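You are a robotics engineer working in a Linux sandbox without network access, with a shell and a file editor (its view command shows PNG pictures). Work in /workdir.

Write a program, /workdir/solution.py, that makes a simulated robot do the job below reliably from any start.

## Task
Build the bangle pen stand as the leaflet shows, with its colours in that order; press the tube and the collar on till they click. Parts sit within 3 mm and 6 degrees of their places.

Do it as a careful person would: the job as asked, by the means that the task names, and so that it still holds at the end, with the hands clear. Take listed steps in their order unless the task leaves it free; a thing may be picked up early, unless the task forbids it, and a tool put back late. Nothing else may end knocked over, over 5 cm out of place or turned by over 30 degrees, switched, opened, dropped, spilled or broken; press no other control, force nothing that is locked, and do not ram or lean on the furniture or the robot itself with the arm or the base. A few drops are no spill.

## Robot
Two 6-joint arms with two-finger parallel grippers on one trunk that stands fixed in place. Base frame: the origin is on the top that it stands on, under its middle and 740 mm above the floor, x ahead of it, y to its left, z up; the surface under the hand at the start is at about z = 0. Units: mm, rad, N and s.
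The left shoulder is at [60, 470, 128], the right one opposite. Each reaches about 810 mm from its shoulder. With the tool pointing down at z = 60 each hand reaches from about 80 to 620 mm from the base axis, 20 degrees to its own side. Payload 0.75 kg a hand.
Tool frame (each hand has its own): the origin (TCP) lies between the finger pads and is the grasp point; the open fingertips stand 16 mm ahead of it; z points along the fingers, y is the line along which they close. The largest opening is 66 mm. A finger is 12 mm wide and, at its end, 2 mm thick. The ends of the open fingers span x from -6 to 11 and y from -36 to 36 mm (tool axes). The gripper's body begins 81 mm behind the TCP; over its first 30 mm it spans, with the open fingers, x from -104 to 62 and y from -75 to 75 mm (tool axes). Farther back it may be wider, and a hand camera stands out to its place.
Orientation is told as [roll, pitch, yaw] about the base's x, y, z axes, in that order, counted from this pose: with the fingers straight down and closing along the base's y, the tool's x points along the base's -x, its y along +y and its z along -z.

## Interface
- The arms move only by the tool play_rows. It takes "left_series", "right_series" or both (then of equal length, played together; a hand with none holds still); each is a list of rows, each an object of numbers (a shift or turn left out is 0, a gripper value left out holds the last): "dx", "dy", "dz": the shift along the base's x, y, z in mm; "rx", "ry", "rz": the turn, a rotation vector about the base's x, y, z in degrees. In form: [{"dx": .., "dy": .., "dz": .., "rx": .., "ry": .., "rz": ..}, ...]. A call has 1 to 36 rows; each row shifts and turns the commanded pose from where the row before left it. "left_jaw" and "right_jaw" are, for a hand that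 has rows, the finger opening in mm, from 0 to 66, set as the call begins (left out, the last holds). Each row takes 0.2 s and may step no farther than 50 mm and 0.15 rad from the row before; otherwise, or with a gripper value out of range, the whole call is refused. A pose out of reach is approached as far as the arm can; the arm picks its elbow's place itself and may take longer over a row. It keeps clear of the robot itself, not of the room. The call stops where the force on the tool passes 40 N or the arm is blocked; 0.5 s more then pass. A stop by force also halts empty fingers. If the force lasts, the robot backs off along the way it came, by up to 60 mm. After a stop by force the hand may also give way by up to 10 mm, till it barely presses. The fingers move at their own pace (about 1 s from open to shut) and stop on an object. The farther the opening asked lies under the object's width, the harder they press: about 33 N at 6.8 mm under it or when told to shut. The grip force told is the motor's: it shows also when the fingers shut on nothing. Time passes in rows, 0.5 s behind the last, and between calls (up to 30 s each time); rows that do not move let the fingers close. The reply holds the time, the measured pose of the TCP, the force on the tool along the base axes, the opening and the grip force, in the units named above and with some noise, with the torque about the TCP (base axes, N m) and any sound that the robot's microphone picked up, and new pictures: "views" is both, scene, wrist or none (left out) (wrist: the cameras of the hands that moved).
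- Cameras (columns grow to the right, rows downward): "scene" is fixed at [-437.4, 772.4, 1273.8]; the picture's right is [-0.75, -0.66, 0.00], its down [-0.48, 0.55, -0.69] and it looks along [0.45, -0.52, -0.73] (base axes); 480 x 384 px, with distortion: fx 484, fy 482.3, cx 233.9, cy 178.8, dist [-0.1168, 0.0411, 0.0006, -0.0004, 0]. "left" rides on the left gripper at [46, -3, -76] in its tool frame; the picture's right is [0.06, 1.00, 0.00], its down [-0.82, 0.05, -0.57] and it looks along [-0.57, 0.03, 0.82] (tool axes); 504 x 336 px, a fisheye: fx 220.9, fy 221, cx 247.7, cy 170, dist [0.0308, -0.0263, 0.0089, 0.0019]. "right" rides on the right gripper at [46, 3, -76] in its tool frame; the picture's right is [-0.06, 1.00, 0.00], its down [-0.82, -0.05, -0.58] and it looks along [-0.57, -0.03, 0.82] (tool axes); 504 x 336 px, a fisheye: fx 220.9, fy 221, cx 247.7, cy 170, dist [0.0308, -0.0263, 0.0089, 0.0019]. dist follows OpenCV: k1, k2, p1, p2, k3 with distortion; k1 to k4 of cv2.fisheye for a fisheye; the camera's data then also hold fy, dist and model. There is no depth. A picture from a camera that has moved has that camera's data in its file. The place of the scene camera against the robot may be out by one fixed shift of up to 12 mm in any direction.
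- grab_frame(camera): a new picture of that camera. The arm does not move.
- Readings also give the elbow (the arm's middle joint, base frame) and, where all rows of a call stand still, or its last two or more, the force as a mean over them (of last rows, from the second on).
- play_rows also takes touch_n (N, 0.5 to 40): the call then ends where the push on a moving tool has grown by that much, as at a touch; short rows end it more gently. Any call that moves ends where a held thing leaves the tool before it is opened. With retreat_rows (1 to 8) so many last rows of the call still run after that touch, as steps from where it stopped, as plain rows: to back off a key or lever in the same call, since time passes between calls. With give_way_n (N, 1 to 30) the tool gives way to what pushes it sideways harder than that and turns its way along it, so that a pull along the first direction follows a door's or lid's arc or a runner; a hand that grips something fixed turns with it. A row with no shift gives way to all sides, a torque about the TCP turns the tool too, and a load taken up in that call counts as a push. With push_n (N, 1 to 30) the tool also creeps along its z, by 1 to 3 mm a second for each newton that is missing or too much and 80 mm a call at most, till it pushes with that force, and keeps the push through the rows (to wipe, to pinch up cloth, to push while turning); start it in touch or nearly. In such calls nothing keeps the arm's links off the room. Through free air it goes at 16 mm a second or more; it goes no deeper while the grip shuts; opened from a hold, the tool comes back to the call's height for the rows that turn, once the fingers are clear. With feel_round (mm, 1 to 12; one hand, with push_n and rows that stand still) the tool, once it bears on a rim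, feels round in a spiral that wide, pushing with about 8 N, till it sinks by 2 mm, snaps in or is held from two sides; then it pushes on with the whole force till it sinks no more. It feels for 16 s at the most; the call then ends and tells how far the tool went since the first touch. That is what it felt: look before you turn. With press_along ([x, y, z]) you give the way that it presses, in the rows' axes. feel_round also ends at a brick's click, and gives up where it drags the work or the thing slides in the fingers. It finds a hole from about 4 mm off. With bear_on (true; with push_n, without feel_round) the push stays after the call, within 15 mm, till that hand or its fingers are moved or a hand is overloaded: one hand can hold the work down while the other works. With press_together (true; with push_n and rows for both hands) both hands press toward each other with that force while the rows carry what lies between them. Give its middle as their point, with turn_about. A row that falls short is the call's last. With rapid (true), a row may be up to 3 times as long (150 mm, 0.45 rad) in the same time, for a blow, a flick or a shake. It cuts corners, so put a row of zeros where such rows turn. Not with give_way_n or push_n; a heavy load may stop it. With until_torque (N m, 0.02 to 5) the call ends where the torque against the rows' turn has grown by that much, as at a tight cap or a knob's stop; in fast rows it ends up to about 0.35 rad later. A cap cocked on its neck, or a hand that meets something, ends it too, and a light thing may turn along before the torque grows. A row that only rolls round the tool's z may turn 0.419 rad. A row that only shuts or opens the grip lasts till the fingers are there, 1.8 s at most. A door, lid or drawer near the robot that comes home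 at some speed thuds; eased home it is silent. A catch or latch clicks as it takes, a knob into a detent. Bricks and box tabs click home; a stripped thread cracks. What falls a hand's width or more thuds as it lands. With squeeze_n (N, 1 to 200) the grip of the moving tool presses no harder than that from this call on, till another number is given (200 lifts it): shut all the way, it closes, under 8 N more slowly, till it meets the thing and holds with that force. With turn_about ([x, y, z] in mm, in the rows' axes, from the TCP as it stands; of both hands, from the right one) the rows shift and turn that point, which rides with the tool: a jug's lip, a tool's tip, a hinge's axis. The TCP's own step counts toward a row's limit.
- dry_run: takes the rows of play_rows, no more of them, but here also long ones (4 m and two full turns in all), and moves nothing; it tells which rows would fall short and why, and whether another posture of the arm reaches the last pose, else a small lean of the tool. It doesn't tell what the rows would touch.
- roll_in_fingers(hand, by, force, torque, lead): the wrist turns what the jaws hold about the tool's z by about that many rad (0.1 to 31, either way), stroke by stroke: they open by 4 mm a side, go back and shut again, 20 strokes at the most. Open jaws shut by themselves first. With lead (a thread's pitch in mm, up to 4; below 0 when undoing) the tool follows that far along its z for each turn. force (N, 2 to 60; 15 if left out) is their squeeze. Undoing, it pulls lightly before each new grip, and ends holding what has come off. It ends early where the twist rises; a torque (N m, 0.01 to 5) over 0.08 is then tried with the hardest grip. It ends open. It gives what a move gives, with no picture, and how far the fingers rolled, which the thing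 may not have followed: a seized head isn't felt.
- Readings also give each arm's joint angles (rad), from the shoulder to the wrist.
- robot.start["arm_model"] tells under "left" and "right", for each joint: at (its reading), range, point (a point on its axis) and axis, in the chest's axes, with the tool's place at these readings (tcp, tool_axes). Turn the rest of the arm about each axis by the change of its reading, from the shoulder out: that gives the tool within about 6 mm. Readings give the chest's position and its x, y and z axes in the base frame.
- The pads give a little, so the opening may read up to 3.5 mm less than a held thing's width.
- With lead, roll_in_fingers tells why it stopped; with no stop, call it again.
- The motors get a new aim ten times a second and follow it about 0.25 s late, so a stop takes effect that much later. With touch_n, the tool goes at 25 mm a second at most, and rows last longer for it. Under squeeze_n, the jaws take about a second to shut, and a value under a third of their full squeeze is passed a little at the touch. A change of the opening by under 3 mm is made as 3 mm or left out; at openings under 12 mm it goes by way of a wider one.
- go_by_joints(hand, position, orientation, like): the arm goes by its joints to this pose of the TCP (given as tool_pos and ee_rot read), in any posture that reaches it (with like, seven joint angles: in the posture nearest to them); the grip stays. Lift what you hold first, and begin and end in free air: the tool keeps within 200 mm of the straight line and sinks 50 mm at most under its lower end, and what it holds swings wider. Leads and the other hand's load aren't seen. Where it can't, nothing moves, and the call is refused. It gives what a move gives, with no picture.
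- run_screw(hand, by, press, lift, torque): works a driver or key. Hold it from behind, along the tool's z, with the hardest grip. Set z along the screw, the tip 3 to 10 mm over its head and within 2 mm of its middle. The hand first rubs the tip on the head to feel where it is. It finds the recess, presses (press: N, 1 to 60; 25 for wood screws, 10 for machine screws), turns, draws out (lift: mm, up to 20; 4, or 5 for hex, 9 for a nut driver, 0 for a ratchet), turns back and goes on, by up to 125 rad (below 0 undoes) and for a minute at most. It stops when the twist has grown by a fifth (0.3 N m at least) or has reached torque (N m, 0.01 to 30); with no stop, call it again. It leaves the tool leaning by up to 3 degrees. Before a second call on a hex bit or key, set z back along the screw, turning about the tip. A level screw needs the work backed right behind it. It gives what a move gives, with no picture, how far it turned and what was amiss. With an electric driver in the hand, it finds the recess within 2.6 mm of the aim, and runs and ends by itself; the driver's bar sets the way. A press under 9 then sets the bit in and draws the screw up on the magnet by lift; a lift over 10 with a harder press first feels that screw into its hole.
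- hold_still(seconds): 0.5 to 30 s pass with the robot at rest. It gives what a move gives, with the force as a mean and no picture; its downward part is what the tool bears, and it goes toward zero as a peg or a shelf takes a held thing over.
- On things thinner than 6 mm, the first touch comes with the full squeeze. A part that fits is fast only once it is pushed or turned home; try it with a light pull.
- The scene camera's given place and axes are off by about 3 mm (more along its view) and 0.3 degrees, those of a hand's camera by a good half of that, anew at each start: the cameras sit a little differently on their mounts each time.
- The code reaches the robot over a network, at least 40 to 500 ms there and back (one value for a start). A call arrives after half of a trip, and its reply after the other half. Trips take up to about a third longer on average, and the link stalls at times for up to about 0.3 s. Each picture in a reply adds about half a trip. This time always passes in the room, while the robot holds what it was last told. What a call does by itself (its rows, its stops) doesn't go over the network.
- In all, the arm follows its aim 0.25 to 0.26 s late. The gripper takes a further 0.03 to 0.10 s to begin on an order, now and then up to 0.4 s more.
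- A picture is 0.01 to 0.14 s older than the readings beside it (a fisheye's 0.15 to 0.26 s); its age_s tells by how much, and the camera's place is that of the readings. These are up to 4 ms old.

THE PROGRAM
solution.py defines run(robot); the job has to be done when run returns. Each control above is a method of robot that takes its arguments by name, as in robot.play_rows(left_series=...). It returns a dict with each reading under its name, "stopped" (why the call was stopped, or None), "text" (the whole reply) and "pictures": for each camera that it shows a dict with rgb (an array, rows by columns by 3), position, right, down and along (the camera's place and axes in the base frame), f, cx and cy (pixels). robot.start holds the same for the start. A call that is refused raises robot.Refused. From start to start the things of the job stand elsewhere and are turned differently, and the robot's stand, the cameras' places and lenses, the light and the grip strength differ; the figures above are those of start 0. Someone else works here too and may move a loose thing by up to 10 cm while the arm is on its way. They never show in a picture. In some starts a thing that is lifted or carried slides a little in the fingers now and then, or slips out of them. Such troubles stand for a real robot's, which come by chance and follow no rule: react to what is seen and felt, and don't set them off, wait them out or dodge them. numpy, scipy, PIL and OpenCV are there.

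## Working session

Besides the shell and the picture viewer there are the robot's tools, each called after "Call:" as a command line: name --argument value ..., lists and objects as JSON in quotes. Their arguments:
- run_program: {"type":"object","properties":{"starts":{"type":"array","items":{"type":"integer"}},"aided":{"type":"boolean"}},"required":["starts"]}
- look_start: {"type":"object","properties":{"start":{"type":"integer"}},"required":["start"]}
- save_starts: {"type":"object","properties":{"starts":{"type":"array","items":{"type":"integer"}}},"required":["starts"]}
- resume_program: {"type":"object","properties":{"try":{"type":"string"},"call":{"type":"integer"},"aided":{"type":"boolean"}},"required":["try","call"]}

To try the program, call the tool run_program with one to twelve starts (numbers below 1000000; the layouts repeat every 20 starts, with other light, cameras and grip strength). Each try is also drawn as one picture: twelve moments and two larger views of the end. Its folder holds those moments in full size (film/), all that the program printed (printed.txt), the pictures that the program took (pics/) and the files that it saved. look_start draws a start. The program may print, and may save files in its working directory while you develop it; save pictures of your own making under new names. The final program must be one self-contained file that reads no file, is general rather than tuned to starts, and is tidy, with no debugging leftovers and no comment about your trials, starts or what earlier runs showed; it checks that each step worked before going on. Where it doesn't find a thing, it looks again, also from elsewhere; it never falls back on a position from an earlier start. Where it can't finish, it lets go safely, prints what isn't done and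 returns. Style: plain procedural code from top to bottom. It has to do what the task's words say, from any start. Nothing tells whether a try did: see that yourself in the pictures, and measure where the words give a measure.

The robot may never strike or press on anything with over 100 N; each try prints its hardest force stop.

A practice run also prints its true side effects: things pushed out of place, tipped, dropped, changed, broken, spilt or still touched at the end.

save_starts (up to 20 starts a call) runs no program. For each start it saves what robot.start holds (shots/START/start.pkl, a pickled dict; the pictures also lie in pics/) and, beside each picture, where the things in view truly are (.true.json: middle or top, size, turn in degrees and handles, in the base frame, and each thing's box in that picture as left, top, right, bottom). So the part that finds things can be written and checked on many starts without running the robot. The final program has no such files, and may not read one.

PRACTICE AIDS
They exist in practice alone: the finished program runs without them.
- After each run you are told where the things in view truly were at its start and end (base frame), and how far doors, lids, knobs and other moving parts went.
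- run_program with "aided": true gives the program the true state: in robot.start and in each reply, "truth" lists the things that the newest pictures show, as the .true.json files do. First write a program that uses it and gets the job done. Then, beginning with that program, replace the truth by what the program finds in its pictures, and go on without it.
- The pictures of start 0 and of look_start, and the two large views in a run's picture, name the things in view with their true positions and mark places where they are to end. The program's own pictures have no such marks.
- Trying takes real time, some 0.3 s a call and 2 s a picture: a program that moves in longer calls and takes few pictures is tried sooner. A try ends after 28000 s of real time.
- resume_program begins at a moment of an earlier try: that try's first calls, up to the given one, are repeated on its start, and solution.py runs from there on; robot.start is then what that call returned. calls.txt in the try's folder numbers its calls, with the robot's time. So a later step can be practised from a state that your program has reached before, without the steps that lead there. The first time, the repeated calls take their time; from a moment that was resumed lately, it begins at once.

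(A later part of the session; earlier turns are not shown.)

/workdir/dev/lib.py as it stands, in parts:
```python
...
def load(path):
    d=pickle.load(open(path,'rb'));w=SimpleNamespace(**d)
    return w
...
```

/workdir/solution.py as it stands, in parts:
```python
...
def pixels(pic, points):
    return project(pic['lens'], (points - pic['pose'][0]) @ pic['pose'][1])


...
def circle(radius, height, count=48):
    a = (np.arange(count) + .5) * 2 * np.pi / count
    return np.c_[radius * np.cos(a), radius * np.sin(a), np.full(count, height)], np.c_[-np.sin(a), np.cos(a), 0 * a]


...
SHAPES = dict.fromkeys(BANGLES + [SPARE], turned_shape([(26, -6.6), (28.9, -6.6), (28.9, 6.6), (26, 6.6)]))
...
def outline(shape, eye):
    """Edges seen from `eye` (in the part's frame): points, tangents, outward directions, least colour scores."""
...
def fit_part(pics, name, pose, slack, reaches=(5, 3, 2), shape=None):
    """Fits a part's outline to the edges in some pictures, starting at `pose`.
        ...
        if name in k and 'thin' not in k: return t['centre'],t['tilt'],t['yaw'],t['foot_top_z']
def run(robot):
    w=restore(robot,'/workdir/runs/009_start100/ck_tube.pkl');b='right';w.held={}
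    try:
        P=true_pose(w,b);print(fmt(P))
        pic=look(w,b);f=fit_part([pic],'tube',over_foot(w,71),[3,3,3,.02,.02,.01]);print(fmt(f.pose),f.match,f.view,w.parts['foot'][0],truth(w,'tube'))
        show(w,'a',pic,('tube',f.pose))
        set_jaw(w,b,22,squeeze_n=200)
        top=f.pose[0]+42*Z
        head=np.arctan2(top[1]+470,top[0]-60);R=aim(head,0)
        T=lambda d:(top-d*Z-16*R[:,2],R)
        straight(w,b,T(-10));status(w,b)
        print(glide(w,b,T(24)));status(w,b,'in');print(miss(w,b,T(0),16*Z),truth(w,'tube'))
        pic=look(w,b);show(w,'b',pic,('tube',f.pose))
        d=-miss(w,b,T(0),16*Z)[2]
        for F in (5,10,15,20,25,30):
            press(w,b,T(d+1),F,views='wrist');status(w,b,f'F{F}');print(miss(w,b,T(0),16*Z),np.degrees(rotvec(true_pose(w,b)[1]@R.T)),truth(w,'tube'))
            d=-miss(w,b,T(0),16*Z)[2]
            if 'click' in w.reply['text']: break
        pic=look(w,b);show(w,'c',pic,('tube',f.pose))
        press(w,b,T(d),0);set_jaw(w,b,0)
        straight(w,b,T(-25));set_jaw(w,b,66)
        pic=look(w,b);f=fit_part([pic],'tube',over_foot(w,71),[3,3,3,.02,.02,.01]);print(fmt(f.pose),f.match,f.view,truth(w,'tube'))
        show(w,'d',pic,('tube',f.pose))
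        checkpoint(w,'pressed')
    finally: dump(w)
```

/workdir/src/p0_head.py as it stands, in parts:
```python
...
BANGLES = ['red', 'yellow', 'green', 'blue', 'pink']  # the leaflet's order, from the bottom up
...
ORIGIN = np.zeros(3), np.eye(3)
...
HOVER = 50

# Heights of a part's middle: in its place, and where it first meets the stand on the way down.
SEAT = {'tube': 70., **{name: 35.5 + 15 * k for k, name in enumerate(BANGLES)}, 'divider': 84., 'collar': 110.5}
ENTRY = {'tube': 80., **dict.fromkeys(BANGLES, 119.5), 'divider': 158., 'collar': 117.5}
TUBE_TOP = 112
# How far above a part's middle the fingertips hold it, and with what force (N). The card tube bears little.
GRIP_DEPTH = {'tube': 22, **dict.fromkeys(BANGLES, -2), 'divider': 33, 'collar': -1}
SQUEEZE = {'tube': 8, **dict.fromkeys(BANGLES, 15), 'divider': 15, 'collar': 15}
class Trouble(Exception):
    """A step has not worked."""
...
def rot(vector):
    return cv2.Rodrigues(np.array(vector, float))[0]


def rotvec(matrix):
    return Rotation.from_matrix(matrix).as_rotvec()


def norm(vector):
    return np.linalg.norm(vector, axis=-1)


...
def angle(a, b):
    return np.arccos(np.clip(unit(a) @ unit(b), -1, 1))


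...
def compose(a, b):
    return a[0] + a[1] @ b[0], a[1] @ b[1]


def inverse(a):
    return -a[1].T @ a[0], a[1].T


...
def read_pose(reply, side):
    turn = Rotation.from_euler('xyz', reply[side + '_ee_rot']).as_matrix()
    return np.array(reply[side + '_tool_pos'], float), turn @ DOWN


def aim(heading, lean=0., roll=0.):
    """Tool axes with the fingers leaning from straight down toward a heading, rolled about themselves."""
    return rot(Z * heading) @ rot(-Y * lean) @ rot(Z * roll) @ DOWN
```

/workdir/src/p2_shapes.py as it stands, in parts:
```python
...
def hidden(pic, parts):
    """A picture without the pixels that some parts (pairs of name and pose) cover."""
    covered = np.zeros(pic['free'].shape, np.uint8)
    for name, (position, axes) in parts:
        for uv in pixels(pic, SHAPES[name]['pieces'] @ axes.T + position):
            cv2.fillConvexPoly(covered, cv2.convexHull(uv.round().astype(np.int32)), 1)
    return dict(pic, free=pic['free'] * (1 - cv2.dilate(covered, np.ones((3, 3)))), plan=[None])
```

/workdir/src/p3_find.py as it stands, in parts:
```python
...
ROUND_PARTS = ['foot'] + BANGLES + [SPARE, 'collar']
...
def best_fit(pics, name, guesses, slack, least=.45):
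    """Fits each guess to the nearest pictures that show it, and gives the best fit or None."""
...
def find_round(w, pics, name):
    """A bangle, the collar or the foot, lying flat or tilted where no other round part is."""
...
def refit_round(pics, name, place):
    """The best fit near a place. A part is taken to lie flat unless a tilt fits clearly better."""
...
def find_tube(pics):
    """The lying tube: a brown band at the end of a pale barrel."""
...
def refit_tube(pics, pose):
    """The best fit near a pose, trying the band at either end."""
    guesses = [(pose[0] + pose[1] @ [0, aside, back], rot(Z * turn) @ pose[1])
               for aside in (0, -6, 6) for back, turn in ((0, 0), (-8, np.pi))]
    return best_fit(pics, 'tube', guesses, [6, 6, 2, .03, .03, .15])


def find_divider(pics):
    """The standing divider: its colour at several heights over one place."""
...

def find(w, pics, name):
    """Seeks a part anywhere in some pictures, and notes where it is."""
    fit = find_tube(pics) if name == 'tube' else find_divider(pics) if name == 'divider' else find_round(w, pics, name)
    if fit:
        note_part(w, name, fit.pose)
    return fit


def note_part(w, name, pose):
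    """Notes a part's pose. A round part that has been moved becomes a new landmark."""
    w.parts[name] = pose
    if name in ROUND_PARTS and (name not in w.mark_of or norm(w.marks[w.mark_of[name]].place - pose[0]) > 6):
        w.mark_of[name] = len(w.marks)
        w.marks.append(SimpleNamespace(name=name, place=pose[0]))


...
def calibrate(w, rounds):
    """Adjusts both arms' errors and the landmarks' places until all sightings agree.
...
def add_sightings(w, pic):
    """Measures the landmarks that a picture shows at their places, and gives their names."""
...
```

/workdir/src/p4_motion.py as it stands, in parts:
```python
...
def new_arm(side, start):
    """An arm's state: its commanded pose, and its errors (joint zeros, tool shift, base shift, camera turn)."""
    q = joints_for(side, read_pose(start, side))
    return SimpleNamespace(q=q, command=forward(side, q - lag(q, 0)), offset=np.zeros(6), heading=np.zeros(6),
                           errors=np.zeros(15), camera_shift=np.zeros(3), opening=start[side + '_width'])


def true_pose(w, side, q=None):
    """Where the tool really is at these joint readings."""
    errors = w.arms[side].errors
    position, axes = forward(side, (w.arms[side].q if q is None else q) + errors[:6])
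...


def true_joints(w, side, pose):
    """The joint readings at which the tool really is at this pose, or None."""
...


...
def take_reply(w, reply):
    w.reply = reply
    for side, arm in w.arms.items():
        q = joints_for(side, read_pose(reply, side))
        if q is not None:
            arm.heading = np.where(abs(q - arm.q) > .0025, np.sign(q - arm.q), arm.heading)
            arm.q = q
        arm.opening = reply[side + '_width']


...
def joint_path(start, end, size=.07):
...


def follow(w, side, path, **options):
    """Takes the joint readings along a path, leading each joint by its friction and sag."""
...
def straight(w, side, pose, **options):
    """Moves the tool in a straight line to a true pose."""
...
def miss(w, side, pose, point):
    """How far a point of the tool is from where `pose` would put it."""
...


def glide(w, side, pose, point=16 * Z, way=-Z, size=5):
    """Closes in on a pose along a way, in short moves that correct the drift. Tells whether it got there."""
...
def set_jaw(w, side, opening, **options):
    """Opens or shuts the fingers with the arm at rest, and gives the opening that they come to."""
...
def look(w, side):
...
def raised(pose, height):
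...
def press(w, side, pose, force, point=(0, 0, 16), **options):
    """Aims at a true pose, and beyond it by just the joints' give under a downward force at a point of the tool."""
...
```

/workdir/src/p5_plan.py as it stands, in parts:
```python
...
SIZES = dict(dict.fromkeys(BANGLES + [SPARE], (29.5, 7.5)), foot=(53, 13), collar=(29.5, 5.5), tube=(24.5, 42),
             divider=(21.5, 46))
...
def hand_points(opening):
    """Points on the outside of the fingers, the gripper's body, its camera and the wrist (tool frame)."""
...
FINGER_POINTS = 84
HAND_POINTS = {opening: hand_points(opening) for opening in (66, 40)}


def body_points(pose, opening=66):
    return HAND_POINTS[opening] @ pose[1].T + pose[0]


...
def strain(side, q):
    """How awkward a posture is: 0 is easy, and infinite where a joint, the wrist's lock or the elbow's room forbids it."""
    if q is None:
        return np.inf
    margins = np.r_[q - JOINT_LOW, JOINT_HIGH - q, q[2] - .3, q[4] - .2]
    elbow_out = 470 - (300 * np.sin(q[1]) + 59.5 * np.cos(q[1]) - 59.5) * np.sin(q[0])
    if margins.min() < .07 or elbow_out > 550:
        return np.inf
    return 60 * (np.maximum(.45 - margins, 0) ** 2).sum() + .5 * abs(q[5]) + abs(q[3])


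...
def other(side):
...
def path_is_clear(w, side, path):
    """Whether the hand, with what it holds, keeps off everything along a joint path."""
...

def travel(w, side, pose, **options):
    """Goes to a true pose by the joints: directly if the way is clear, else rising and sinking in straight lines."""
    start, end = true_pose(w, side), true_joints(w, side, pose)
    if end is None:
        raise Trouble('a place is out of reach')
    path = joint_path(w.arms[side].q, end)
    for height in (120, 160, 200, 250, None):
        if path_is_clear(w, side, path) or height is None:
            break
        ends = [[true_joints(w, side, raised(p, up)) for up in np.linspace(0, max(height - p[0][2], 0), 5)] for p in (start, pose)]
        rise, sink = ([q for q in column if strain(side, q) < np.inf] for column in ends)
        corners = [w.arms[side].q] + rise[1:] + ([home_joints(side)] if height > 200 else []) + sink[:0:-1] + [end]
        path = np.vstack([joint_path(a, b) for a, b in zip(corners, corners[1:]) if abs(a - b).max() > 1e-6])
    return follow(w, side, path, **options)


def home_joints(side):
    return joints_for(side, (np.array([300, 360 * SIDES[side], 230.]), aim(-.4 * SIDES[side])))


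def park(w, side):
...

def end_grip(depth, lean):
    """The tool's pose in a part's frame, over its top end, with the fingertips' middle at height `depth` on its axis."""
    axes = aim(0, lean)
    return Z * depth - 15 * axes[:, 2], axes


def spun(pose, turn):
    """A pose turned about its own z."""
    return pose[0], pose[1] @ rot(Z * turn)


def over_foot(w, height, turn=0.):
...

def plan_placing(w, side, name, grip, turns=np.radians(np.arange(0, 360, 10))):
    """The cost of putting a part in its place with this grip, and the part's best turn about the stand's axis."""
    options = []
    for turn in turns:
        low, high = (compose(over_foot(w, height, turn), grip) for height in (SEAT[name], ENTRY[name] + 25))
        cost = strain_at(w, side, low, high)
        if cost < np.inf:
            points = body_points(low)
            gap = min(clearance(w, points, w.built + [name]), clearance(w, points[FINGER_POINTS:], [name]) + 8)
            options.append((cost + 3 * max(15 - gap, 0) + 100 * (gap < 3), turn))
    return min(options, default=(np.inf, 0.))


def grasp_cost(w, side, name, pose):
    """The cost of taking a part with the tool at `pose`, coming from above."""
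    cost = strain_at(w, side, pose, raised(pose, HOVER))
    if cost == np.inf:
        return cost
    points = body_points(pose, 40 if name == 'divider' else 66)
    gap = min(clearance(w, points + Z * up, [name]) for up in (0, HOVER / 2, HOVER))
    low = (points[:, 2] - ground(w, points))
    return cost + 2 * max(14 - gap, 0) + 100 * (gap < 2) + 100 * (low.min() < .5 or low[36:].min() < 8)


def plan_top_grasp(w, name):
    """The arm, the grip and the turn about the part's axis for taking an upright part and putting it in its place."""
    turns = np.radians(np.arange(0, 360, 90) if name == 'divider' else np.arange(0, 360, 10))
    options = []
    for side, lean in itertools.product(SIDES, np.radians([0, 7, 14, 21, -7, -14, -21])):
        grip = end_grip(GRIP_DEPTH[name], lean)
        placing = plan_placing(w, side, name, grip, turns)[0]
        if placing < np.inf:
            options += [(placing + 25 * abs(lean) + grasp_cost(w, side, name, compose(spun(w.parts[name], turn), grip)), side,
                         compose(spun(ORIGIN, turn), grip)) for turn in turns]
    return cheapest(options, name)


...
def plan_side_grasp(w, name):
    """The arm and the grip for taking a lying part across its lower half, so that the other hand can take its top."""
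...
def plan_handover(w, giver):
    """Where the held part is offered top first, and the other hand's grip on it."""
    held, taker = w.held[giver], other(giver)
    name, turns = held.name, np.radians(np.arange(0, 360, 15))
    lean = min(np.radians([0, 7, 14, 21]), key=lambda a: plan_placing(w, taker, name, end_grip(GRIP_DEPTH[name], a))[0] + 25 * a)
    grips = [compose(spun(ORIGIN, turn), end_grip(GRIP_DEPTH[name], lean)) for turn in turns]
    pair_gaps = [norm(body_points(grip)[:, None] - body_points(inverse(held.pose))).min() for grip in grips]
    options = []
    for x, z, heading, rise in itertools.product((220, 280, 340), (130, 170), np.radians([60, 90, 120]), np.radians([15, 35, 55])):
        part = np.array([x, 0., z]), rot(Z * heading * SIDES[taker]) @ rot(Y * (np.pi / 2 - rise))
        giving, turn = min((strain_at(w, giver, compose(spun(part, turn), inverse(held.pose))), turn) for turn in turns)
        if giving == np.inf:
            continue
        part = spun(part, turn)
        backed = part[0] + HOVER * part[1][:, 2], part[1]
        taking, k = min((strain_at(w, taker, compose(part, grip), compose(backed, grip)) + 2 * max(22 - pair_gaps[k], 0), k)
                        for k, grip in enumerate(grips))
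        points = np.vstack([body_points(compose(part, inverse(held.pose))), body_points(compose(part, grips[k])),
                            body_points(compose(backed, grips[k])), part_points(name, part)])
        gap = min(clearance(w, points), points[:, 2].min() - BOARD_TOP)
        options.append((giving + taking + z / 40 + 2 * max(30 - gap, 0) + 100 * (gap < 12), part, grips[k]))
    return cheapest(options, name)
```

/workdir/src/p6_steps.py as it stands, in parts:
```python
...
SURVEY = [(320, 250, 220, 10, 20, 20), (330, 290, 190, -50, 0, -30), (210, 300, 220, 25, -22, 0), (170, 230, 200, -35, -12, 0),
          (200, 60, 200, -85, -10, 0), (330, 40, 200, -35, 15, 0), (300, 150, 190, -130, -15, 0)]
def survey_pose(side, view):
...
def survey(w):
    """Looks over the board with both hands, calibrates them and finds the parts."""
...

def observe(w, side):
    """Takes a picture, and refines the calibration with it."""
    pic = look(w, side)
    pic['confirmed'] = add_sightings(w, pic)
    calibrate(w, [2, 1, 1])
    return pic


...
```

```bash
cd /workdir; python3 - <<'E'
def sub(f,a,b):
    s=open(f).read();assert s.count(a)==1,(f,a,s.count(a));open(f,'w').write(s.replace(a,b))
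f='src/p0_head.py'
sub(f,"""# Heights of a part's middle: in its place, and where it first meets the stand on the way down.
""","""# Heights of a part's middle: in its place, where it meets its narrow fit on the way down, and clear above the stand.
""")
sub(f,"TUBE_TOP = 112\n","ABOVE = {'tube': 102., **dict.fromkeys(BANGLES, 141.), 'divider': 177., 'collar': 152.}\nTUBE_TOP = 112\n")
f='src/p5_plan.py'
sub(f,"HAND_POINTS = {opening: hand_points(opening) for opening in (66, 40)}","WIDE, NARROW = 66, 16\nHAND_POINTS = {opening: hand_points(opening) for opening in (WIDE, NARROW)}")
sub(f,"def body_points(pose, opening=66):","def body_points(pose, opening=WIDE):")
sub(f,"elbow_out > 550:","elbow_out > (550 if side == 'right' else 620):")
s=open(f).read()
a=s.index('def travel(');b=s.index('def home_joints')
s=s[:a]+'''def travel(w, side, pose, **options):
    """Goes to a true pose: straight up, across by the joints at a height where the way is clear, and straight down."""
    start, end = true_pose(w, side), true_joints(w, side, pose)
    if end is None:
        raise Trouble('a place is out of reach')
    near = norm(pose[0] - start[0]) < 60 and norm(rotvec(pose[1] @ start[1].T)) < .6
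    for height in (0, 140, 170, 200, 250)[not near:]:
        ends = [[true_joints(w, side, raised(p, up)) for up in np.linspace(0, max(height - p[0][2], 0), 5)] for p in (start, pose)]
        rise, sink = ([q for q in column[1:] if strain(side, q) < np.inf] for column in ends)
        corners = [w.arms[side].q] + rise + ([home_joints(side)] if height > 200 else []) + sink[::-1] + [end]
        path = np.vstack([joint_path(a, b) for a, b in zip(corners, corners[1:]) if abs(a - b).max() > 1e-6] or [end])
        if path_is_clear(w, side, path[:-1]):
            break
    return follow(w, side, path, **options)


'''+s[b:]
a=s.index('def end_grip(');b=s.index('def spun(')
s=s[:a]+'''def end_grip(name, lean, depth=None):
    """The tool's pose in a part's frame, over its top: across a round part, or on the faces of one vane of the divider."""
    axes = aim(0, lean)
    aside = 13.5 - 8 * lean if name == 'divider' else 0
    return Z * (depth or GRIP_DEPTH[name]) - X * aside - 15 * axes[:, 2], axes


def turns_of(name):
    """The turns about its axis at which a part may be held, and may end."""
    return np.radians(np.arange(0, 360, 90 if name == 'divider' else 10))


'''+s[b:]
s=s.replace("end_grip(GRIP_DEPTH[name], ","end_grip(name, ")
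s=s.replace("def plan_placing(w, side, name, grip, turns=np.radians(np.arange(0, 360, 10))):","def plan_placing(w, side, name, grip):")
s=s.replace("""    for turn in turns:
        low, high = (compose(over_foot(w, height, turn), grip) for height in (SEAT[name], ENTRY[name] + 25))""","""    for turn in turns_of(name):
        low, high = (compose(over_foot(w, height, turn), grip) for height in (SEAT[name], ABOVE[name]))""")
s=s.replace("points = body_points(pose, 40 if name == 'divider' else 66)","points = body_points(pose, NARROW if name == 'divider' else WIDE)")
s=s.replace("""    turns = np.radians(np.arange(0, 360, 90) if name == 'divider' else np.arange(0, 360, 10))
    options = []
    for side, lean in itertools.product(SIDES, np.radians([0, 7, 14, 21, -7, -14, -21])):""","""    options = []
    for side, lean in itertools.product(SIDES, np.radians([0, 7, 14, 21, 28] + ([] if name == 'divider' else [-7, -14, -21]))):""")
s=s.replace("plan_placing(w, side, name, grip, turns)[0]","plan_placing(w, side, name, grip)[0]")
s=s.replace("compose(spun(ORIGIN, turn), grip)) for turn in turns]\n    return","compose(spun(ORIGIN, turn), grip)) for turn in turns_of(name)]\n    return")
s=s.replace("name, turns = held.name, np.radians(np.arange(0, 360, 15))","name, turns = held.name, np.radians(np.arange(0, 360, 15))")
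s=s.replace("for turn in turns]\n    pair_gaps","for turn in turns_of(name)]\n    pair_gaps")
open(f,'w').write(s)

f='src/p4_motion.py'
sub(f,"""    w.reply = reply
""","""    w.reply = reply
    w.sounds += [line for line in reply['text'].splitlines() if line.startswith('heard')]
""")
f='src/p6_steps.py'
s=open(f).read()
a=s.index('def observe(')
s=s[:a]+'''def held_part(w, side):
    """Name and pose of the part in a hand."""
    held = w.held[side]
    return held.name, compose(true_pose(w, side), held.pose)


def refit(w, pic, name):
    """Fits a loose part near its noted place."""
    position, axes = w.parts[name]
    if name in ROUND_PARTS:
        return refit_round([pic], name, position)
    if name == 'tube':
        return refit_tube([pic], w.parts[name])
    return best_fit([pic], name, [w.parts[name]], [6, 6, 2, .02, .02, .15])


def observe(w, side):
    """Takes a picture, refines the calibration with it, and notes loose parts that have been moved into its view."""
    pic = look(w, side)
    scene = hidden(pic, [held_part(w, hand) for hand in w.held] + [(name, w.parts[name]) for name in w.built[1:]])
    confirmed = add_sightings(w, scene)
    pic['sightings'] = scene['sightings']
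    calibrate(w, [2, 1, 1])
    scene['pose'] = pic['pose']
    for name in set(ROUND_PARTS + ['divider']) - set(confirmed + w.built + [held.name for held in w.held.values()]):
        if name == 'divider' and name in w.parts and refit(w, scene, name):
            continue
        fit = seek(w, [scene], name)
        if fit and fit.match > .7 and fit.view > .7 and norm(fit.pose[0] - pic['pose'][0]) < 330:
            note_part(w, name, fit.pose)
    return pic, scene


def search(w, name, near):
    """Looks for a part from several places, first with the hand that is nearer to where it was."""
    for side in sorted(SIDES, key=lambda side: -SIDES[side] * near[1]):
        park(w, other(side))
        for view in sorted(SURVEY, key=lambda view: norm(survey_pose(side, view)[0] - near)):
            travel(w, side, survey_pose(side, view), rest=2, jaw=WIDE)
            if find(w, [observe(w, side)[1]], name):
                return
    raise Trouble(f'the {name} is not to be seen')


def measure_held(w, side):
    """Takes a picture and measures how the part sits in the hand; raises Trouble if it is gone."""
    held = w.held[side]
    pic, scene = observe(w, side)
    view = dict(pic, pose=compose(inverse(true_pose(w, side)), pic['pose']))
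    slack = [4, .7, 4, .03, .15, .03] if held.name == 'divider' else [4, 1, 4, .06, .15, .1]
    best = fit_part([view], held.name, held.pose, slack, (8, 5, 3, 2))
    if best.match < .6:
        for x, z, pitch in itertools.product((0, -6, 6), (0, 6), (0, -.25, .25)):
            guess = compose((np.array([x, 0, z + 10]), rot(Y * pitch)), (held.pose[0] - 10 * Z, held.pose[1]))
            best = max(best, fit_part([view], held.name, guess, slack, (8, 5, 3, 2)), key=lambda fit: fit.match)
    if best.match < .35 or (held.name != 'divider' and w.arms[side].opening < 40):
        raise Trouble(f'the {held.name} is not in the hand')
    held.pose = best.pose
    return scene


def stand_axis(w, scene):
    """Where a picture shows the stand's axis: at the tube's mouth if that is open to view, else at the foot."""
    place = w.parts['foot'][0]
    foot = fit_part([scene], 'foot', w.parts['foot'], [3, 3, .7, .005, .005, .005], (6, 3, 2))
    if foot.view > .4 and foot.match > .55:
        place = foot.pose[0]
    return place[:2]
'''
open(f,'w').write(s)
f='src/p3_find.py'
sub(f,'''def find(w, pics, name):
    """Seeks a part anywhere in some pictures, and notes where it is."""
    fit = find_tube(pics) if name == 'tube' else find_divider(pics) if name == 'divider' else find_round(w, pics, name)
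''','''def seek(w, pics, name):
    """Seeks a part anywhere in some pictures."""
    return find_tube(pics) if name == 'tube' else find_divider(pics) if name == 'divider' else find_round(w, pics, name)


def find(w, pics, name):
    fit = seek(w, pics, name)
''')
open('src/p7_handle.py','w').write('''

# ---------------------------------------------------------------- handling the parts

def forget(w, name):
    w.mark_of.pop(name, None)
    return w.parts.pop(name, None)


def backed(pose, way, distance):
    return pose[0] - distance * way, pose[1]


def close_on(w, side, name, pose):
    """Shuts the fingers on a part that is at `pose`."""
    opening = set_jaw(w, side, 0, squeeze_n=SQUEEZE[name])
    if name != 'divider' and abs(opening + 1 - 2 * SIZES[name][0]) > 4:
        raise Trouble(f'the fingers have missed the {name}')
    position, axes = compose(inverse(true_pose(w, side)), pose)
    w.held[side] = SimpleNamespace(name=name, pose=(position * [1, 0, 1], axes))


def let_go(w, side, way, distance, opening=WIDE):
    """Opens the fingers and draws the hand back against the way it came."""
    set_jaw(w, side, opening)
    w.held.pop(side, None)
    straight(w, side, backed(true_pose(w, side), way, distance))


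def reach_for(w, side, name, grip):
    """Brings the open hand round a loose part, looking twice on the way. Gives the part's pose, or None if it has moved."""
    planned = pose = w.parts[name]
    way = -pose[1][:, 2] if pose[1][2, 2] > .7 else -Z
    park(w, other(side))
    travel(w, side, backed(compose(pose, grip), way, HOVER), rest=2, jaw=WIDE)
    for distance in (22, None):
        scene = observe(w, side)[1]
        fit = refit(w, scene, name)
        if not fit:
            forget(w, name)
            find(w, [scene], name)
            return None
        pose = fit.pose
        if norm(pose[0] - planned[0]) > 8 or norm(rotvec(pose[1] @ planned[1].T)) > .2:
            note_part(w, name, pose)
            return None
        if distance:
            straight(w, side, backed(compose(pose, grip), way, distance), rest=2)
    if name == 'divider':
        set_jaw(w, side, NARROW)
    glide(w, side, compose(pose, grip), way=way, size=6)
    return pose


def hand_over(w, giver):
    """Offers the held part top first, and takes it with the other hand."""
    taker, name = other(giver), w.held[giver].name
    part, grip = plan_handover(w, giver)
    travel(w, giver, compose(part, inverse(w.held[giver].pose)), rest=2)
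    measure_held(w, giver)
    part = held_part(w, giver)[1]
    way = -part[1][:, 2]
    travel(w, taker, backed(compose(part, grip), way, HOVER), rest=2, jaw=WIDE)
    for distance in (30, None):
        fit = fit_part([observe(w, taker)[0]], name, part, [4, 4, 4, .05, .05, .05], (12, 6, 3, 2))
        if fit.match < .4:
            raise Trouble(f'the {name} is not where it was offered')
        part, way = fit.pose, -fit.pose[1][:, 2]
        if distance:
            straight(w, taker, backed(compose(part, grip), way, distance), rest=2)
    glide(w, taker, compose(part, grip), way=way, size=8)
    close_on(w, taker, name, part)
    let_go(w, giver, true_pose(w, giver)[1][:, 2], 55)
    measure_held(w, taker)
    park(w, giver)
    return taker


def pick_up(w, name):
    """Takes a loose part, and gives the arm that then holds it by its top."""
    near = w.parts['foot'][0]
    for _ in range(6):
        if name not in w.parts:
            search(w, name, near)
        near, upright = w.parts[name][0], w.parts[name][1][2, 2] > .7
        side, grip = plan_top_grasp(w, name) if upright else plan_side_grasp(w, name)
        pose = reach_for(w, side, name, grip)
        if pose:
            close_on(w, side, name, pose)
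            forget(w, name)
            straight(w, side, raised(true_pose(w, side), HOVER), rest=2)
            measure_held(w, side)
            return side if upright else hand_over(w, side)
    raise Trouble(f'the {name} is not where it was seen')


def put_on(w, side, name):
    """Lowers the held part into its place on the stand, and lets go."""
    held = w.held[side]
    cost, turn = plan_placing(w, side, name, inverse(held.pose))
    if cost >= 100:
        raise Trouble(f'the {name} is held awkwardly')
    centre = w.parts['foot'][0][:2]

    def tool_for(height):
        return compose((np.r_[centre, height], rot(Z * turn)), inverse(held.pose))

    def lower_to(height, size):
        return glide(w, side, tool_for(height), held.pose[0] - SIZES[name][1] * held.pose[1][:, 2], size=size)

    travel(w, side, tool_for(ABOVE[name]), rest=2)
    for attempt in range(6):
        centre = stand_axis(w, measure_held(w, side))
        straight(w, side, tool_for(ENTRY[name] + 11), rest=2)
        centre = stand_axis(w, measure_held(w, side))
        lower_to(max(ENTRY[name] - 10, SEAT[name] - 2), 3.5)
        measure_held(w, side)
        position, axes = held_part(w, side)[1]
        if position[2] < ENTRY[name] - 4 and axes[2, 2] > .98:
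            break
        straight(w, side, raised(true_pose(w, side), ENTRY[name] + 18 - position[2]), rest=2)
    else:
        raise Trouble(f'the {name} does not go on')
    lower_to(SEAT[name] + 8, 12)
    lower_to(SEAT[name] - 2, 5)
    measure_held(w, side)
    let_go(w, side, -Z, ABOVE[name] - SEAT[name], NARROW if name == 'divider' else WIDE)
    w.parts[name] = over_foot(w, SEAT[name])
    w.built.append(name)


def press_home(w, name):
    """Presses the tube or the collar with the fingertips, harder and harder, till it clicks."""
    depth, opening = {'tube': (28, 22), 'collar': (5.5, 46)}[name]
    options = [(plan_placing(w, side, name, end_grip(name, lean, depth)), side, lean)
               for side in SIDES for lean in np.radians([0, 7, 14])]
    (_, turn), side, lean = min(options, key=lambda option: option[0][0] + 25 * option[2])
    grip = end_grip(name, lean, depth)
    park(w, other(side))
    travel(w, side, compose(over_foot(w, ABOVE[name], turn), grip), rest=2, jaw=WIDE)
    pose = compose((np.r_[stand_axis(w, observe(w, side)[1]), SEAT[name]], rot(Z * turn)), grip)
    set_jaw(w, side, opening, squeeze_n=200)
    glide(w, side, raised(pose, -4))
    for force in (8, 16, 24, 32):
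        press(w, side, raised(pose, miss(w, side, pose, 16 * Z)[2]), force)
        if w.sounds:
            break
    straight(w, side, raised(pose, ABOVE[name] - SEAT[name]))
''')
open('src/p8_run.py','w').write('''

def run(robot):
    w = SimpleNamespace(robot=robot, reply=robot.start, arms={side: new_arm(side, robot.start) for side in SIDES},
                        pics=[], marks=[], mark_of={}, parts={}, held={}, built=['foot'], sounds=[])
    survey(w)
    for name in ['tube'] + BANGLES + ['divider', 'collar']:
        w.sounds = []
        put_on(w, pick_up(w, name), name)
        if name in ('tube', 'collar'):
            press_home(w, name)
    for side in SIDES:
        park(w, side)
''')
E
cat > dev/dbg.py <<'E'


# ======== dev only
import pickle,time,os,traceback
np.set_printoptions(precision=1,suppress=True,linewidth=200)
class Spy:
    def __init__(s,robot,n=0): s.r=robot;s.n=n;s.start=robot.start;s.Refused=robot.Refused;s.log=[];s.truth={}
    def __getattr__(s,k):
        def f(**kw):
            r=getattr(s.r,k)(**kw);s.n+=1
            s.log.append((s.n,k,kw,{a:b for a,b in r.items() if a!='pictures'}))
            for t in r.get('truth') or []: s.truth[t['name']]=t
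            extra=[l for l in r['text'].split('\n') if not l.startswith(('left_','right_','clock','chest','left joints','right joints','truth'))]
            if r['stopped'] or extra: print(f'   !![{s.n}]',r['stopped'],'|',' / '.join(extra)[:300])
            return r
        return f
def slim(p): return {k:(v.astype(np.uint8) if k=='rgb' else v) for k,v in p.items() if k not in('maps','plan','saturation','hue','free')}
def checkpoint(w,tag):
    d={k:v for k,v in vars(w).items() if k not in('robot','reply')}
    d['pics']=[{k:v for k,v in slim(p).items() if k!='rgb'} for p in w.pics];d['n']=w.robot.n
    pickle.dump(d,open(f'ck_{tag}.pkl','wb'));print('== checkpoint',tag,'call',w.robot.n,'t',w.reply['clock'])
def restore(robot,path):
    d=pickle.load(open(path,'rb'));w=SimpleNamespace(**d);w.robot=Spy(robot,d['n']);w.reply=robot.start
    for a in w.arms.values():
        if not hasattr(a,'offset'): a.offset=np.zeros(6)
    if not hasattr(w,'sounds'): w.sounds=[]
    return w
def dump(w):
    pickle.dump(dict(log=w.robot.log,pics=[slim(p) for p in w.pics if 'rgb' in p],arms=w.arms,parts=w.parts,notes=NOTES),open('log.pkl','wb'))
NOTES=[]
def draw(pic,items,scale=2):
    im=cv2.resize(np.ascontiguousarray(pic['rgb'][:,:,::-1].astype(np.uint8)),None,fx=scale,fy=scale,interpolation=cv2.INTER_CUBIC)
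    for name,pose in items:
        sh=SHAPES[name] if isinstance(name,str) else name
        P=outline(sh,compose(inverse(pose),pic['pose'])[0])[0]
        for u in pixels(pic,P@pose[1].T+pose[0]): cv2.circle(im,tuple(np.round(((u+.5)*scale-.5)*16).astype(int)),12,(0,255,0),-1,cv2.LINE_AA,4)
    return im[::-1,::-1].copy()
def show(w,tag,pic,*items): cv2.imwrite(f'v{w.robot.n:03d}_{tag}.jpg',draw(pic,items))
def fmt(pose): return f'{pose[0]} {np.degrees(rotvec(pose[1]))}'
def tilt(pose): return f'{pose[0]} ax{pose[1][:,2]*57.3}'
def status(w,side,tag=''):
    r=w.reply;print(f'   {tag} [{w.robot.n}] tcp',true_pose(w,side)[0],'lag',(read_pose(r,side)[0]-w.arms[side].command[0]),'F',r[side+'_wrist_force'],'w',r[side+'_width'],r[side+'_grip_force'])
def truth(w,name):
    for k,t in w.robot.truth.items():
        if name in k and 'thin' not in k: return t['centre'],t['tilt'],t['yaw'],t['foot_top_z']
def wrap(fn,before=None,after=None):
    f=globals()[fn]
    def g(*a,**k):
        if before: before(*a,**k)
        try: r=f(*a,**k)
        except Trouble as e:
            if not getattr(e,'told',0): print('   XX',fn,e);e.told=1
            raise
        if after: after(r,*a,**k)
        return r
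    globals()[fn]=g
LAST={}
def _fit(r,pics,name,*a,**k):
    if name not in LAST or r.match>LAST[name].match: LAST[name]=r
wrap('fit_part',after=_fit)
def _held(r,w,side):
    n,P=held_part(w,side);f=LAST.get(n);foot=np.r_[w.parts['foot'][0][:2],0]
    print(f'  [{w.robot.n}] held',side[0],n,tilt(w.held[side].pose),'m%.2f v%.2f'%(f.match,f.view),'| rel',tilt((P[0]-foot,P[1])),'w',w.arms[side].opening,truth(w,n) or '')
    NOTES.append(('held',w.robot.n,len(w.pics)-1,n,w.held[side].pose,P,truth(w,n),truth(w,'foot')))
    show(w,'held_'+n,w.pics[-1],(n,P),('foot',w.parts['foot']))
wrap('measure_held',lambda w,s:LAST.clear(),_held)
def _refit(r,w,pic,name):
    if TARGET[0]==name:
        print(f'  [{w.robot.n}] refit',name,r and (tilt(r.pose),r.pose[0]-w.parts[name][0],round(float(r.match),2),round(float(r.view),2)),truth(w,name) or '')
        show(w,'see_'+name,pic,(name,r.pose if r else w.parts[name]))
wrap('refit',after=_refit)
TARGET=[None]
def _pick(w,name): TARGET[0]=name;checkpoint(w,name)
wrap('pick_up',_pick)
wrap('put_on',lambda w,s,n:checkpoint(w,'put_'+n))
wrap('press_home',lambda w,n:checkpoint(w,'press_'+n))
wrap('reach_for',lambda w,s,n,g:print('  reach',s,n,'lean %.0f'%np.degrees(angle(g[1][:,2],-Z))))
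wrap('close_on',None,lambda r,w,s,n,p:status(w,s,'closed'))
wrap('glide',None,lambda r,w,s,p,point=16*Z,**k:print(f'   [{w.robot.n}] glide',r,miss(w,s,p,point)))
wrap('press',None,lambda r,w,s,p,F,**k:status(w,s,f'press {F}'))
wrap('stand_axis',None,lambda r,w,s:print('   axis',r-w.parts['foot'][0][:2]))
def _note(w,name,pose):
    if name in w.parts and len(w.pics)>16 and norm(w.parts[name][0]-pose[0])>4: print('   MOVED',name,w.parts[name][0],pose[0],truth(w,name) or '')
wrap('note_part',_note)
wrap('search',lambda w,n,p:print('  SEARCH',n,p))
W=[]
wrap('survey',lambda w:(W.append(w),setattr(w,'robot',Spy(w.robot))),lambda r,w:print({n:p[0] for n,p in w.parts.items()}))
_run=run
def run(robot):
    try: _run(robot)
    finally: dump(W[0])
E
cat src/p*.py dev/dbg.py > solution.py; python3 -c "exec(open('solution.py').read())"
```

```text
(no output)
```

Call:
run_program --starts '[100]' --aided true

```text
start 100: the program crashed; ended at 298 s after 139 calls; force stops 0; side effects: ps yellow is still touched; picture: runs/016_start100/film.png
truly, at the start (base frame, mm): red silk bangle middle [323.0, 157.0, 20.0], turned -19.0 degrees; yellow silk bangle middle [174.0, -173.0, 14.0], turned -24.0 degrees; green silk bangle middle [438.0, -20.0, 20.0], turned 14.0 degrees; blue silk bangle middle [177.0, 63.0, 14.0], turned 64.0 degrees; pink silk bangle middle [280.0, -223.0, 20.0], turned -168.0 degrees; card divider middle [433.0, 65.0, 58.0], turned -107.0 degrees; card tube middle [424.0, 165.0, 37.0], turned 155.0 degrees; pearl collar middle [447.0, -120.0, 18.0], turned 36.0 degrees; round foot middle [303.0, 40.0, 25.0], turned -90.0 degrees; purple silk bangle middle [413.0, 240.0, 20.0], turned -90.0 degrees; cream work board middle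 [343.0, 40.0, 10.0], turned -90.0 degrees; pen stand leaflet middle [621.0, 24.0, 133.0], turned -86.0 degrees
truly, at the end (base frame, mm): red silk bangle middle [303.0, 40.0, 36.0], turned -23.0 degrees; yellow silk bangle middle [302.0, 41.0, 51.0], turned -54.0 degrees; green silk bangle middle [438.0, -20.0, 20.0], turned 14.0 degrees; blue silk bangle middle [177.0, 63.0, 14.0], turned 64.0 degrees; pink silk bangle middle [280.0, -223.0, 20.0], turned -168.0 degrees; card divider middle [433.0, 65.0, 58.0], turned -107.0 degrees; card tube middle [303.0, 40.0, 70.0], turned 163.0 degrees; pearl collar middle [447.0, -120.0, 18.0], turned 36.0 degrees; round foot middle [303.0, 40.0, 25.0], turned -90.0 degrees; cream work board middle [343.0, 40.0, 10.0], turned -90.0 degrees; purple silk bangle middle [413.0, 240.0, 20.0], turned -90.0 degrees; pen stand leaflet middle [621.0, 24.0, 133.0], turned -86.0 degrees; thin bangle middle [258.0, 720.0, 18.0], turned -90.0 degrees; thin bangle middle [356.0, 720.0, 18.0], turned -90.0 degrees; bangle rest middle [258.0, 720.0, 8.0], turned -90.0 degrees
e [ 0.5 -0.5  1.7]
  [104] held l red [ 0.4 -0.8 10. ] ax[ -0.1  -0.9 -57.3] m0.38 v0.83 | rel [-0.   0.5 37.5] ax[-0.9 -1.  57.3] w 57.4 ([303.0, 40.0, 35.0], 0, -23.0, [28.0, 43.0])
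== checkpoint yellow call 106 t 246.2
  reach right yellow lean 7
  [109] refit yellow ('[ 175.5 -170.2   13. ] ax[-11.8  -1.4  56.1]', array([ 0. , -0.1,  0.5]), 0.85, 0.99) ([174.0, -173.0, 14.0], 12, -24.0, [-2.0, 29.0])
  [111] refit yellow ('[ 174.9 -170.6   14. ] ax[-11.5  -0.2  56.1]', array([-0.4, -0.5,  1.3]), 0.87, 0.99) ([174.0, -173.0, 14.0], 12, -24.0, [-2.0, 29.0])
   [115] glide True [-0.5 -1.  -0.7]
   closed [116] tcp [ 172.4 -174.7   25. ] lag [-0.5 -0.4 -4.9] F [-0.3, 0.3, 4.0] w 58.1 13.7
  [118] held r yellow [-2.1 -0.5 11.4] ax[ -7.8  -0.1 -56.8] m0.83 v0.85 | rel [-127.2 -211.9   65.4] ax[-12.   -0.6  56. ] w 58.1 ([175.0, -171.0, 65.0], 12, -24.0, [49.0, 81.0])
== checkpoint put_yellow call 118 t 267.6
  [120] held r yellow [-2.2 -1.2 11.3] ax[ -8.1  -0.1 -56.7] m0.77 v0.80 | rel [  1.7  -1.2 141.3] ax[ 0.3  0.2 57.3] w 58.1 ([304.0, 39.0, 140.0], 0, -53.0, [133.0, 148.0])
   axis [-0.2  0.6]
  [122] held r yellow [-2.4 -0.9 11.7] ax[ -7.8  -0.  -56.8] m0.82 v0.84 | rel [  0.4  -0.2 132.7] ax[-0.4 -0.3 57.3] w 58.1 ([303.0, 39.0, 132.0], 0, -53.0, [124.0, 140.0])
   axis [-0.6  0.6]
   [129] glide True [-0.3  0.7  1.7]
  [130] held r yellow [-2.6 -1.3 12.1] ax[ -7.7   0.  -56.8] m0.62 v0.81 | rel [ -0.6   0.8 109.5] ax[-0.6 -0.3 57.3] w 58.1 ([302.0, 40.0, 109.0], 1, -54.0, [102.0, 117.0])
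   [135] glide True [-0.3 -0.7  1. ]
   [138] glide True [0.2 0.5 2.2]
   XX measure_held the yellow is not in the hand
Traceback (most recent call last):
  File "solution.py", line 1364, in run
    try: _run(robot)
         ~~~~^^^^^^^
  File "solution.py", line 1270, in run
    put_on(w, pick_up(w, name), name)
    ~~~~~~^^^^^^^^^^^^^^^^^^^^^^^^^^^
  File "solution.py", line 1324, in g
    try: r=f(*a,**k)
           ~^^^^^^^^
  File "solution.py", line 1239, in put_on
    measure_held(w, side)
    ~~~~~~~~~~~~^^^^^^^^^
  File "solution.py", line 1324, in g
    try: r=f(*a,**k)
           ~^^^^^^^^
  File "solution.py", line 1102, in measure_held
    raise Trouble(f'the {held.name} is not in the hand')
<run_path>.Trouble: the yellow is not in the hand
```

```bash
cd /workdir; head -62 runs/016_start100/printed.txt | cut -c1-220; cat > dev/sheet.py <<'E'
import cv2,glob,sys,numpy as np
run=glob.glob(f'/workdir/runs/{sys.argv[1]}*')[0]
fs=sorted(glob.glob(run+'/v[0-9]*.jpg'))
sel=[f for f in fs if any(a in f.split('/')[-1] for a in sys.argv[2:])][-12:] if len(sys.argv)>2 else fs[-12:]
ims=[]
for f in sel:
    im=cv2.imread(f)[90:,210:-210].copy();cv2.putText(im,f.split('/')[-1],(5,20),0,.7,(0,255,255),2);ims.append(im)
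c=min(len(ims),3 if len(ims)<=6 else 4)
while len(ims)%c: ims.append(ims[0]*0)
im=np.vstack([np.hstack(ims[k:k+c]) for k in range(0,len(ims),c)])
if im.shape[1]>1900: im=cv2.resize(im,None,fx=1900/im.shape[1],fy=1900/im.shape[1],interpolation=cv2.INTER_AREA)
cv2.imwrite('/workdir/m.png',im)
E
python3 dev/sheet.py 016 held_red v130
```

```text
{'foot': array([303.3,  42.5,  25. ]), 'red': array([323.3, 159.8,  19.5]), 'yellow': array([ 175.1, -170.4,   12.3]), 'green': array([439.1, -17.7,  19.6]), 'blue': array([177.4,  66.1,  13.7]), 'pink': array([ 280.9, -
== checkpoint tube call 17 t 77.0
  reach left tube lean 89
  [19] refit tube ('[423.7 168.8  36.8] ax[56.4 10.3  1.2]', array([-0.3,  0.8, -0.5]), 0.76, 0.99) ([424.0, 165.0, 37.0], 90, 155.0, [12.0, 61.0])
  [21] refit tube ('[423.7 169.1  36.6] ax[56.4 10.3  1.2]', array([-0.2,  1.1, -0.7]), 0.67, 0.99) ([424.0, 165.0, 37.0], 90, 155.0, [12.0, 61.0])
   [25] glide True [ 0.1 -0.1  0.5]
   closed [26] tcp [400.  165.1  42.9] lag [-0.   2.2 -6.1] F [-0.2, -1.1, 4.8] w 47.5 5.8
  [28] held l tube [-24.9  -2.7   5.5] ax[-57.3   0.4  -0.5] m0.91 v0.84 | rel [120.4 122.7  88. ] ax[56.4 10.1 -0.1] w 47.5 ([424.0, 161.0, 87.0], 90, -78.0, [60.0, 114.0])
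  [30] held l tube [-25.2  -0.8   6.4] ax[-57.3   0.3  -0.5] m0.89 v0.84 | rel [ 37.1 -42.3 126.9] ax[ 23.5 -40.9  32.5] w 47.5 ([340.0, -2.0, 126.0], 55, 127.0, [81.0, 171.0])
   [38] glide True [ 0.1  0.  -0.3]
   closed [39] tcp [355.3 -24.5 145.2] lag [ -0.9  -3.1 -11.5] F [-3.7, -3.7, 0.7] w 47.9 6.3
  [42] held r tube [ 3.6 -0.6 37.4] ax[ -6.2   0.5 -57. ] m0.95 v0.82 | rel [ 37.3 -40.  123.1] ax[ 23.2 -40.6  33.1] w 47.9 ([340.0, 0.0, 123.0], 55, 127.0, [77.0, 168.0])
== checkpoint put_tube call 43 t 143.4
  [45] held r tube [ 4.1 -1.  37.4] ax[ -6.2   0.4 -57. ] m0.97 v0.83 | rel [ -1.2  -0.8 103.3] ax[ 0.4  0.1 57.3] w 47.9 ([302.0, 39.0, 103.0], 1, 160.0, [60.0, 145.0])
   axis [0.  0.4]
  [47] held r tube [ 3.9 -1.  38.2] ax[ -6.3   0.3 -56.9] m0.94 v0.83 | rel [ 0.2  0.3 92.9] ax[-0.   0.1 57.3] w 47.9 ([303.0, 40.0, 93.0], 0, 163.0, [50.0, 135.0])
   axis [0.1 0.4]
   [54] glide True [0.1 0.7 1. ]
  [55] held r tube [ 4.  -1.2 38.6] ax[ -6.6   0.4 -56.9] m0.88 v0.83 | rel [ 0.2  0.8 70.7] ax[-0.2 -0.1 57.3] w 47.9 ([303.0, 41.0, 71.0], 0, 163.0, [29.0, 113.0])
   [56] glide True [-0.4 -1.3 -2. ]
   [58] glide True [0.1 1.1 2.8]
  [59] held r tube [ 4.5 -1.2 37.8] ax[ -7.8   0.4 -56.8] m0.88 v0.81 | rel [-0.4  0.6 71.5] ax[ 0.1  0.8 57.3] w 47.9 ([302.0, 40.0, 71.0], 1, 163.0, [29.0, 114.0])
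== checkpoint press_tube call 61 t 172.4
   axis [-0.7  0.1]
   [72] glide True [ 0.6 -0.7  2.3]
   !![73] None | heard: snap
   press 8 [73] tcp [304.2  43.6 109.2] lag [ 2.4 -0.8  3.4] F [-1.3, 0.5, 12.7] w 21.1 0.1
== checkpoint red call 74 t 197.0
  reach left red lean 0
  [76] refit red ('[324.  160.   19.2] ax[-0.1  0.1 57.3]', array([ 0.2,  0.2, -0.3]), 0.82, 0.99) ([323.0, 157.0, 20.0], 0, -19.0, [12.0, 27.0])
  [78] refit red ('[323.8 160.1  19.7] ax[-0.1  0.2 57.3]', array([-0.1,  0.2,  0.1]), 0.67, 0.99) ([323.0, 157.0, 20.0], 0, -19.0, [12.0, 27.0])
   [82] glide True [ 0.1  0.2 -0.4]
   closed [83] tcp [324.1 160.1  31.6] lag [-1.6  0.9 -5.3] F [2.4, -1.9, 7.2] w 57.8 14.1
  [85] held l red [ 0.1 -1.1 11.6] ax[  0.3   0.3 -57.3] m0.89 v0.84 | rel [ 20.4 117.1  71.2] ax[-0.8  0.2 57.3] w 57.8 ([324.0, 157.0, 70.0], 1, -18.0, [63.0, 78.0])
== checkpoint put_red call 85 t 213.8
  [87] held l red [ 0.  -0.7 12. ] ax[ -0.    0.5 -57.3] m0.77 v0.85 | rel [ -0.9   0.3 139. ] ax[ 0.1 -0.1 57.3] w 57.4 ([302.0, 40.0, 139.0], 0, -24.0, [131.0, 147.0])
   axis [-0.5  0.6]
  [89] held l red [-0.3 -0.9 11.7] ax[ -0.3  -0.  -57.3] m0.81 v0.84 | rel [ -2.5   1.7 126.1] ax[-0.1 -0.9 57.3] w 57.4 ([301.0, 42.0, 126.0], 1, -23.0, [118.0, 134.0])
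   axis [-0.2  0.4]
   [94] glide True [-0.  -0.7  0.6]
  [95] held l red [-0.2 -0.9 12.3] ax[  0.7  -0.1 -57.3] m0.59 v0.84 | rel [ -0.2  -0.3 109.2] ax[-0.5 -0.1 57.3] w 57.4 ([303.0, 40.0, 110.0], 0, -23.0, [102.0, 117.0])
   [101] glide True [ 0.2 -0.3 -0. ]
   [103] glide True [ 0.5 -0.5  1.7]
  [104] held l red [ 0.4 -0.8 10. ] ax[ -0.1  -0.9 -57.3] m0.38 v0.83 | rel [-0.   0.5 37.5] ax[-0.9 -1.  57.3] w 57.4 ([303.0, 40.0, 35.0], 0, -23.0, [28.0, 43.0])
== checkpoint yellow call 106 t 246.2
  reach right yellow lean 7
  [109] refit yellow ('[ 175.5 -170.2   13. ] ax[-11.8  -1.4  56.1]', array([ 0. , -0.1,  0.5]), 0.85, 0.99) ([174.0, -173.0, 14.0], 12, -24.0, [-2.0, 29.0])
  [111] refit yellow ('[ 174.9 -170.6   14. ] ax[-11.5  -0.2  56.1]', array([-0.4, -0.5,  1.3]), 0.87, 0.99) ([174.0, -173.0, 14.0], 12, -24.0, [-2.0, 29.0])
   [115] glide True [-0.5 -1.  -0.7]
   closed [116] tcp [ 172.4 -174.7   25. ] lag [-0.5 -0.4 -4.9] F [-0.3, 0.3, 4.0] w 58.1 13.7
  [118] held r yellow [-2.1 -0.5 11.4] ax[ -7.8  -0.1 -56.8] m0.83 v0.85 | rel [-127.2 -211.9   65.4] ax[-12.   -0.6  56. ] w 58.1 ([175.0, -171.0, 65.0], 12, -24.0, [49.0, 81.0])
== checkpoint put_yellow call 118 t 267.6
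  [120] held r yellow [-2.2 -1.2 11.3] ax[ -8.1  -0.1 -56.7] m0.77 v0.80 | rel [  1.7  -1.2 141.3] ax[ 0.3  0.2 57.3] w 58.1 ([304.0, 39.0, 140.0], 0, -53.0, [133.0, 148.0])
   axis [-0.2  0.6]
  [122] held r yellow [-2.4 -0.9 11.7] ax[ -7.8  -0.  -56.8] m0.82 v0.84 | rel [  0.4  -0.2 132.7] ax[-0.4 -0.3 57.3] w 58.1 ([303.0, 39.0, 132.0], 0, -53.0, [124.0, 140.0])
   axis [-0.6  0.6]
   [129] glide True [-0.3  0.7  1.7]
  [130] held r yellow [-2.6 -1.3 12.1] ax[ -7.7   0.  -56.8] m0.62 v0.81 | rel [ -0.6   0.8 109.5] ax[-0.6 -0.3 57.3] w 58.1 ([302.0, 40.0, 109.0], 1, -54.0, [102.0, 117.0])
   [135] glide True [-0.3 -0.7  1. ]
   [138] glide True [0.2 0.5 2.2]
   XX measure_held the yellow is not in the hand
Traceback (most recent call last):
```

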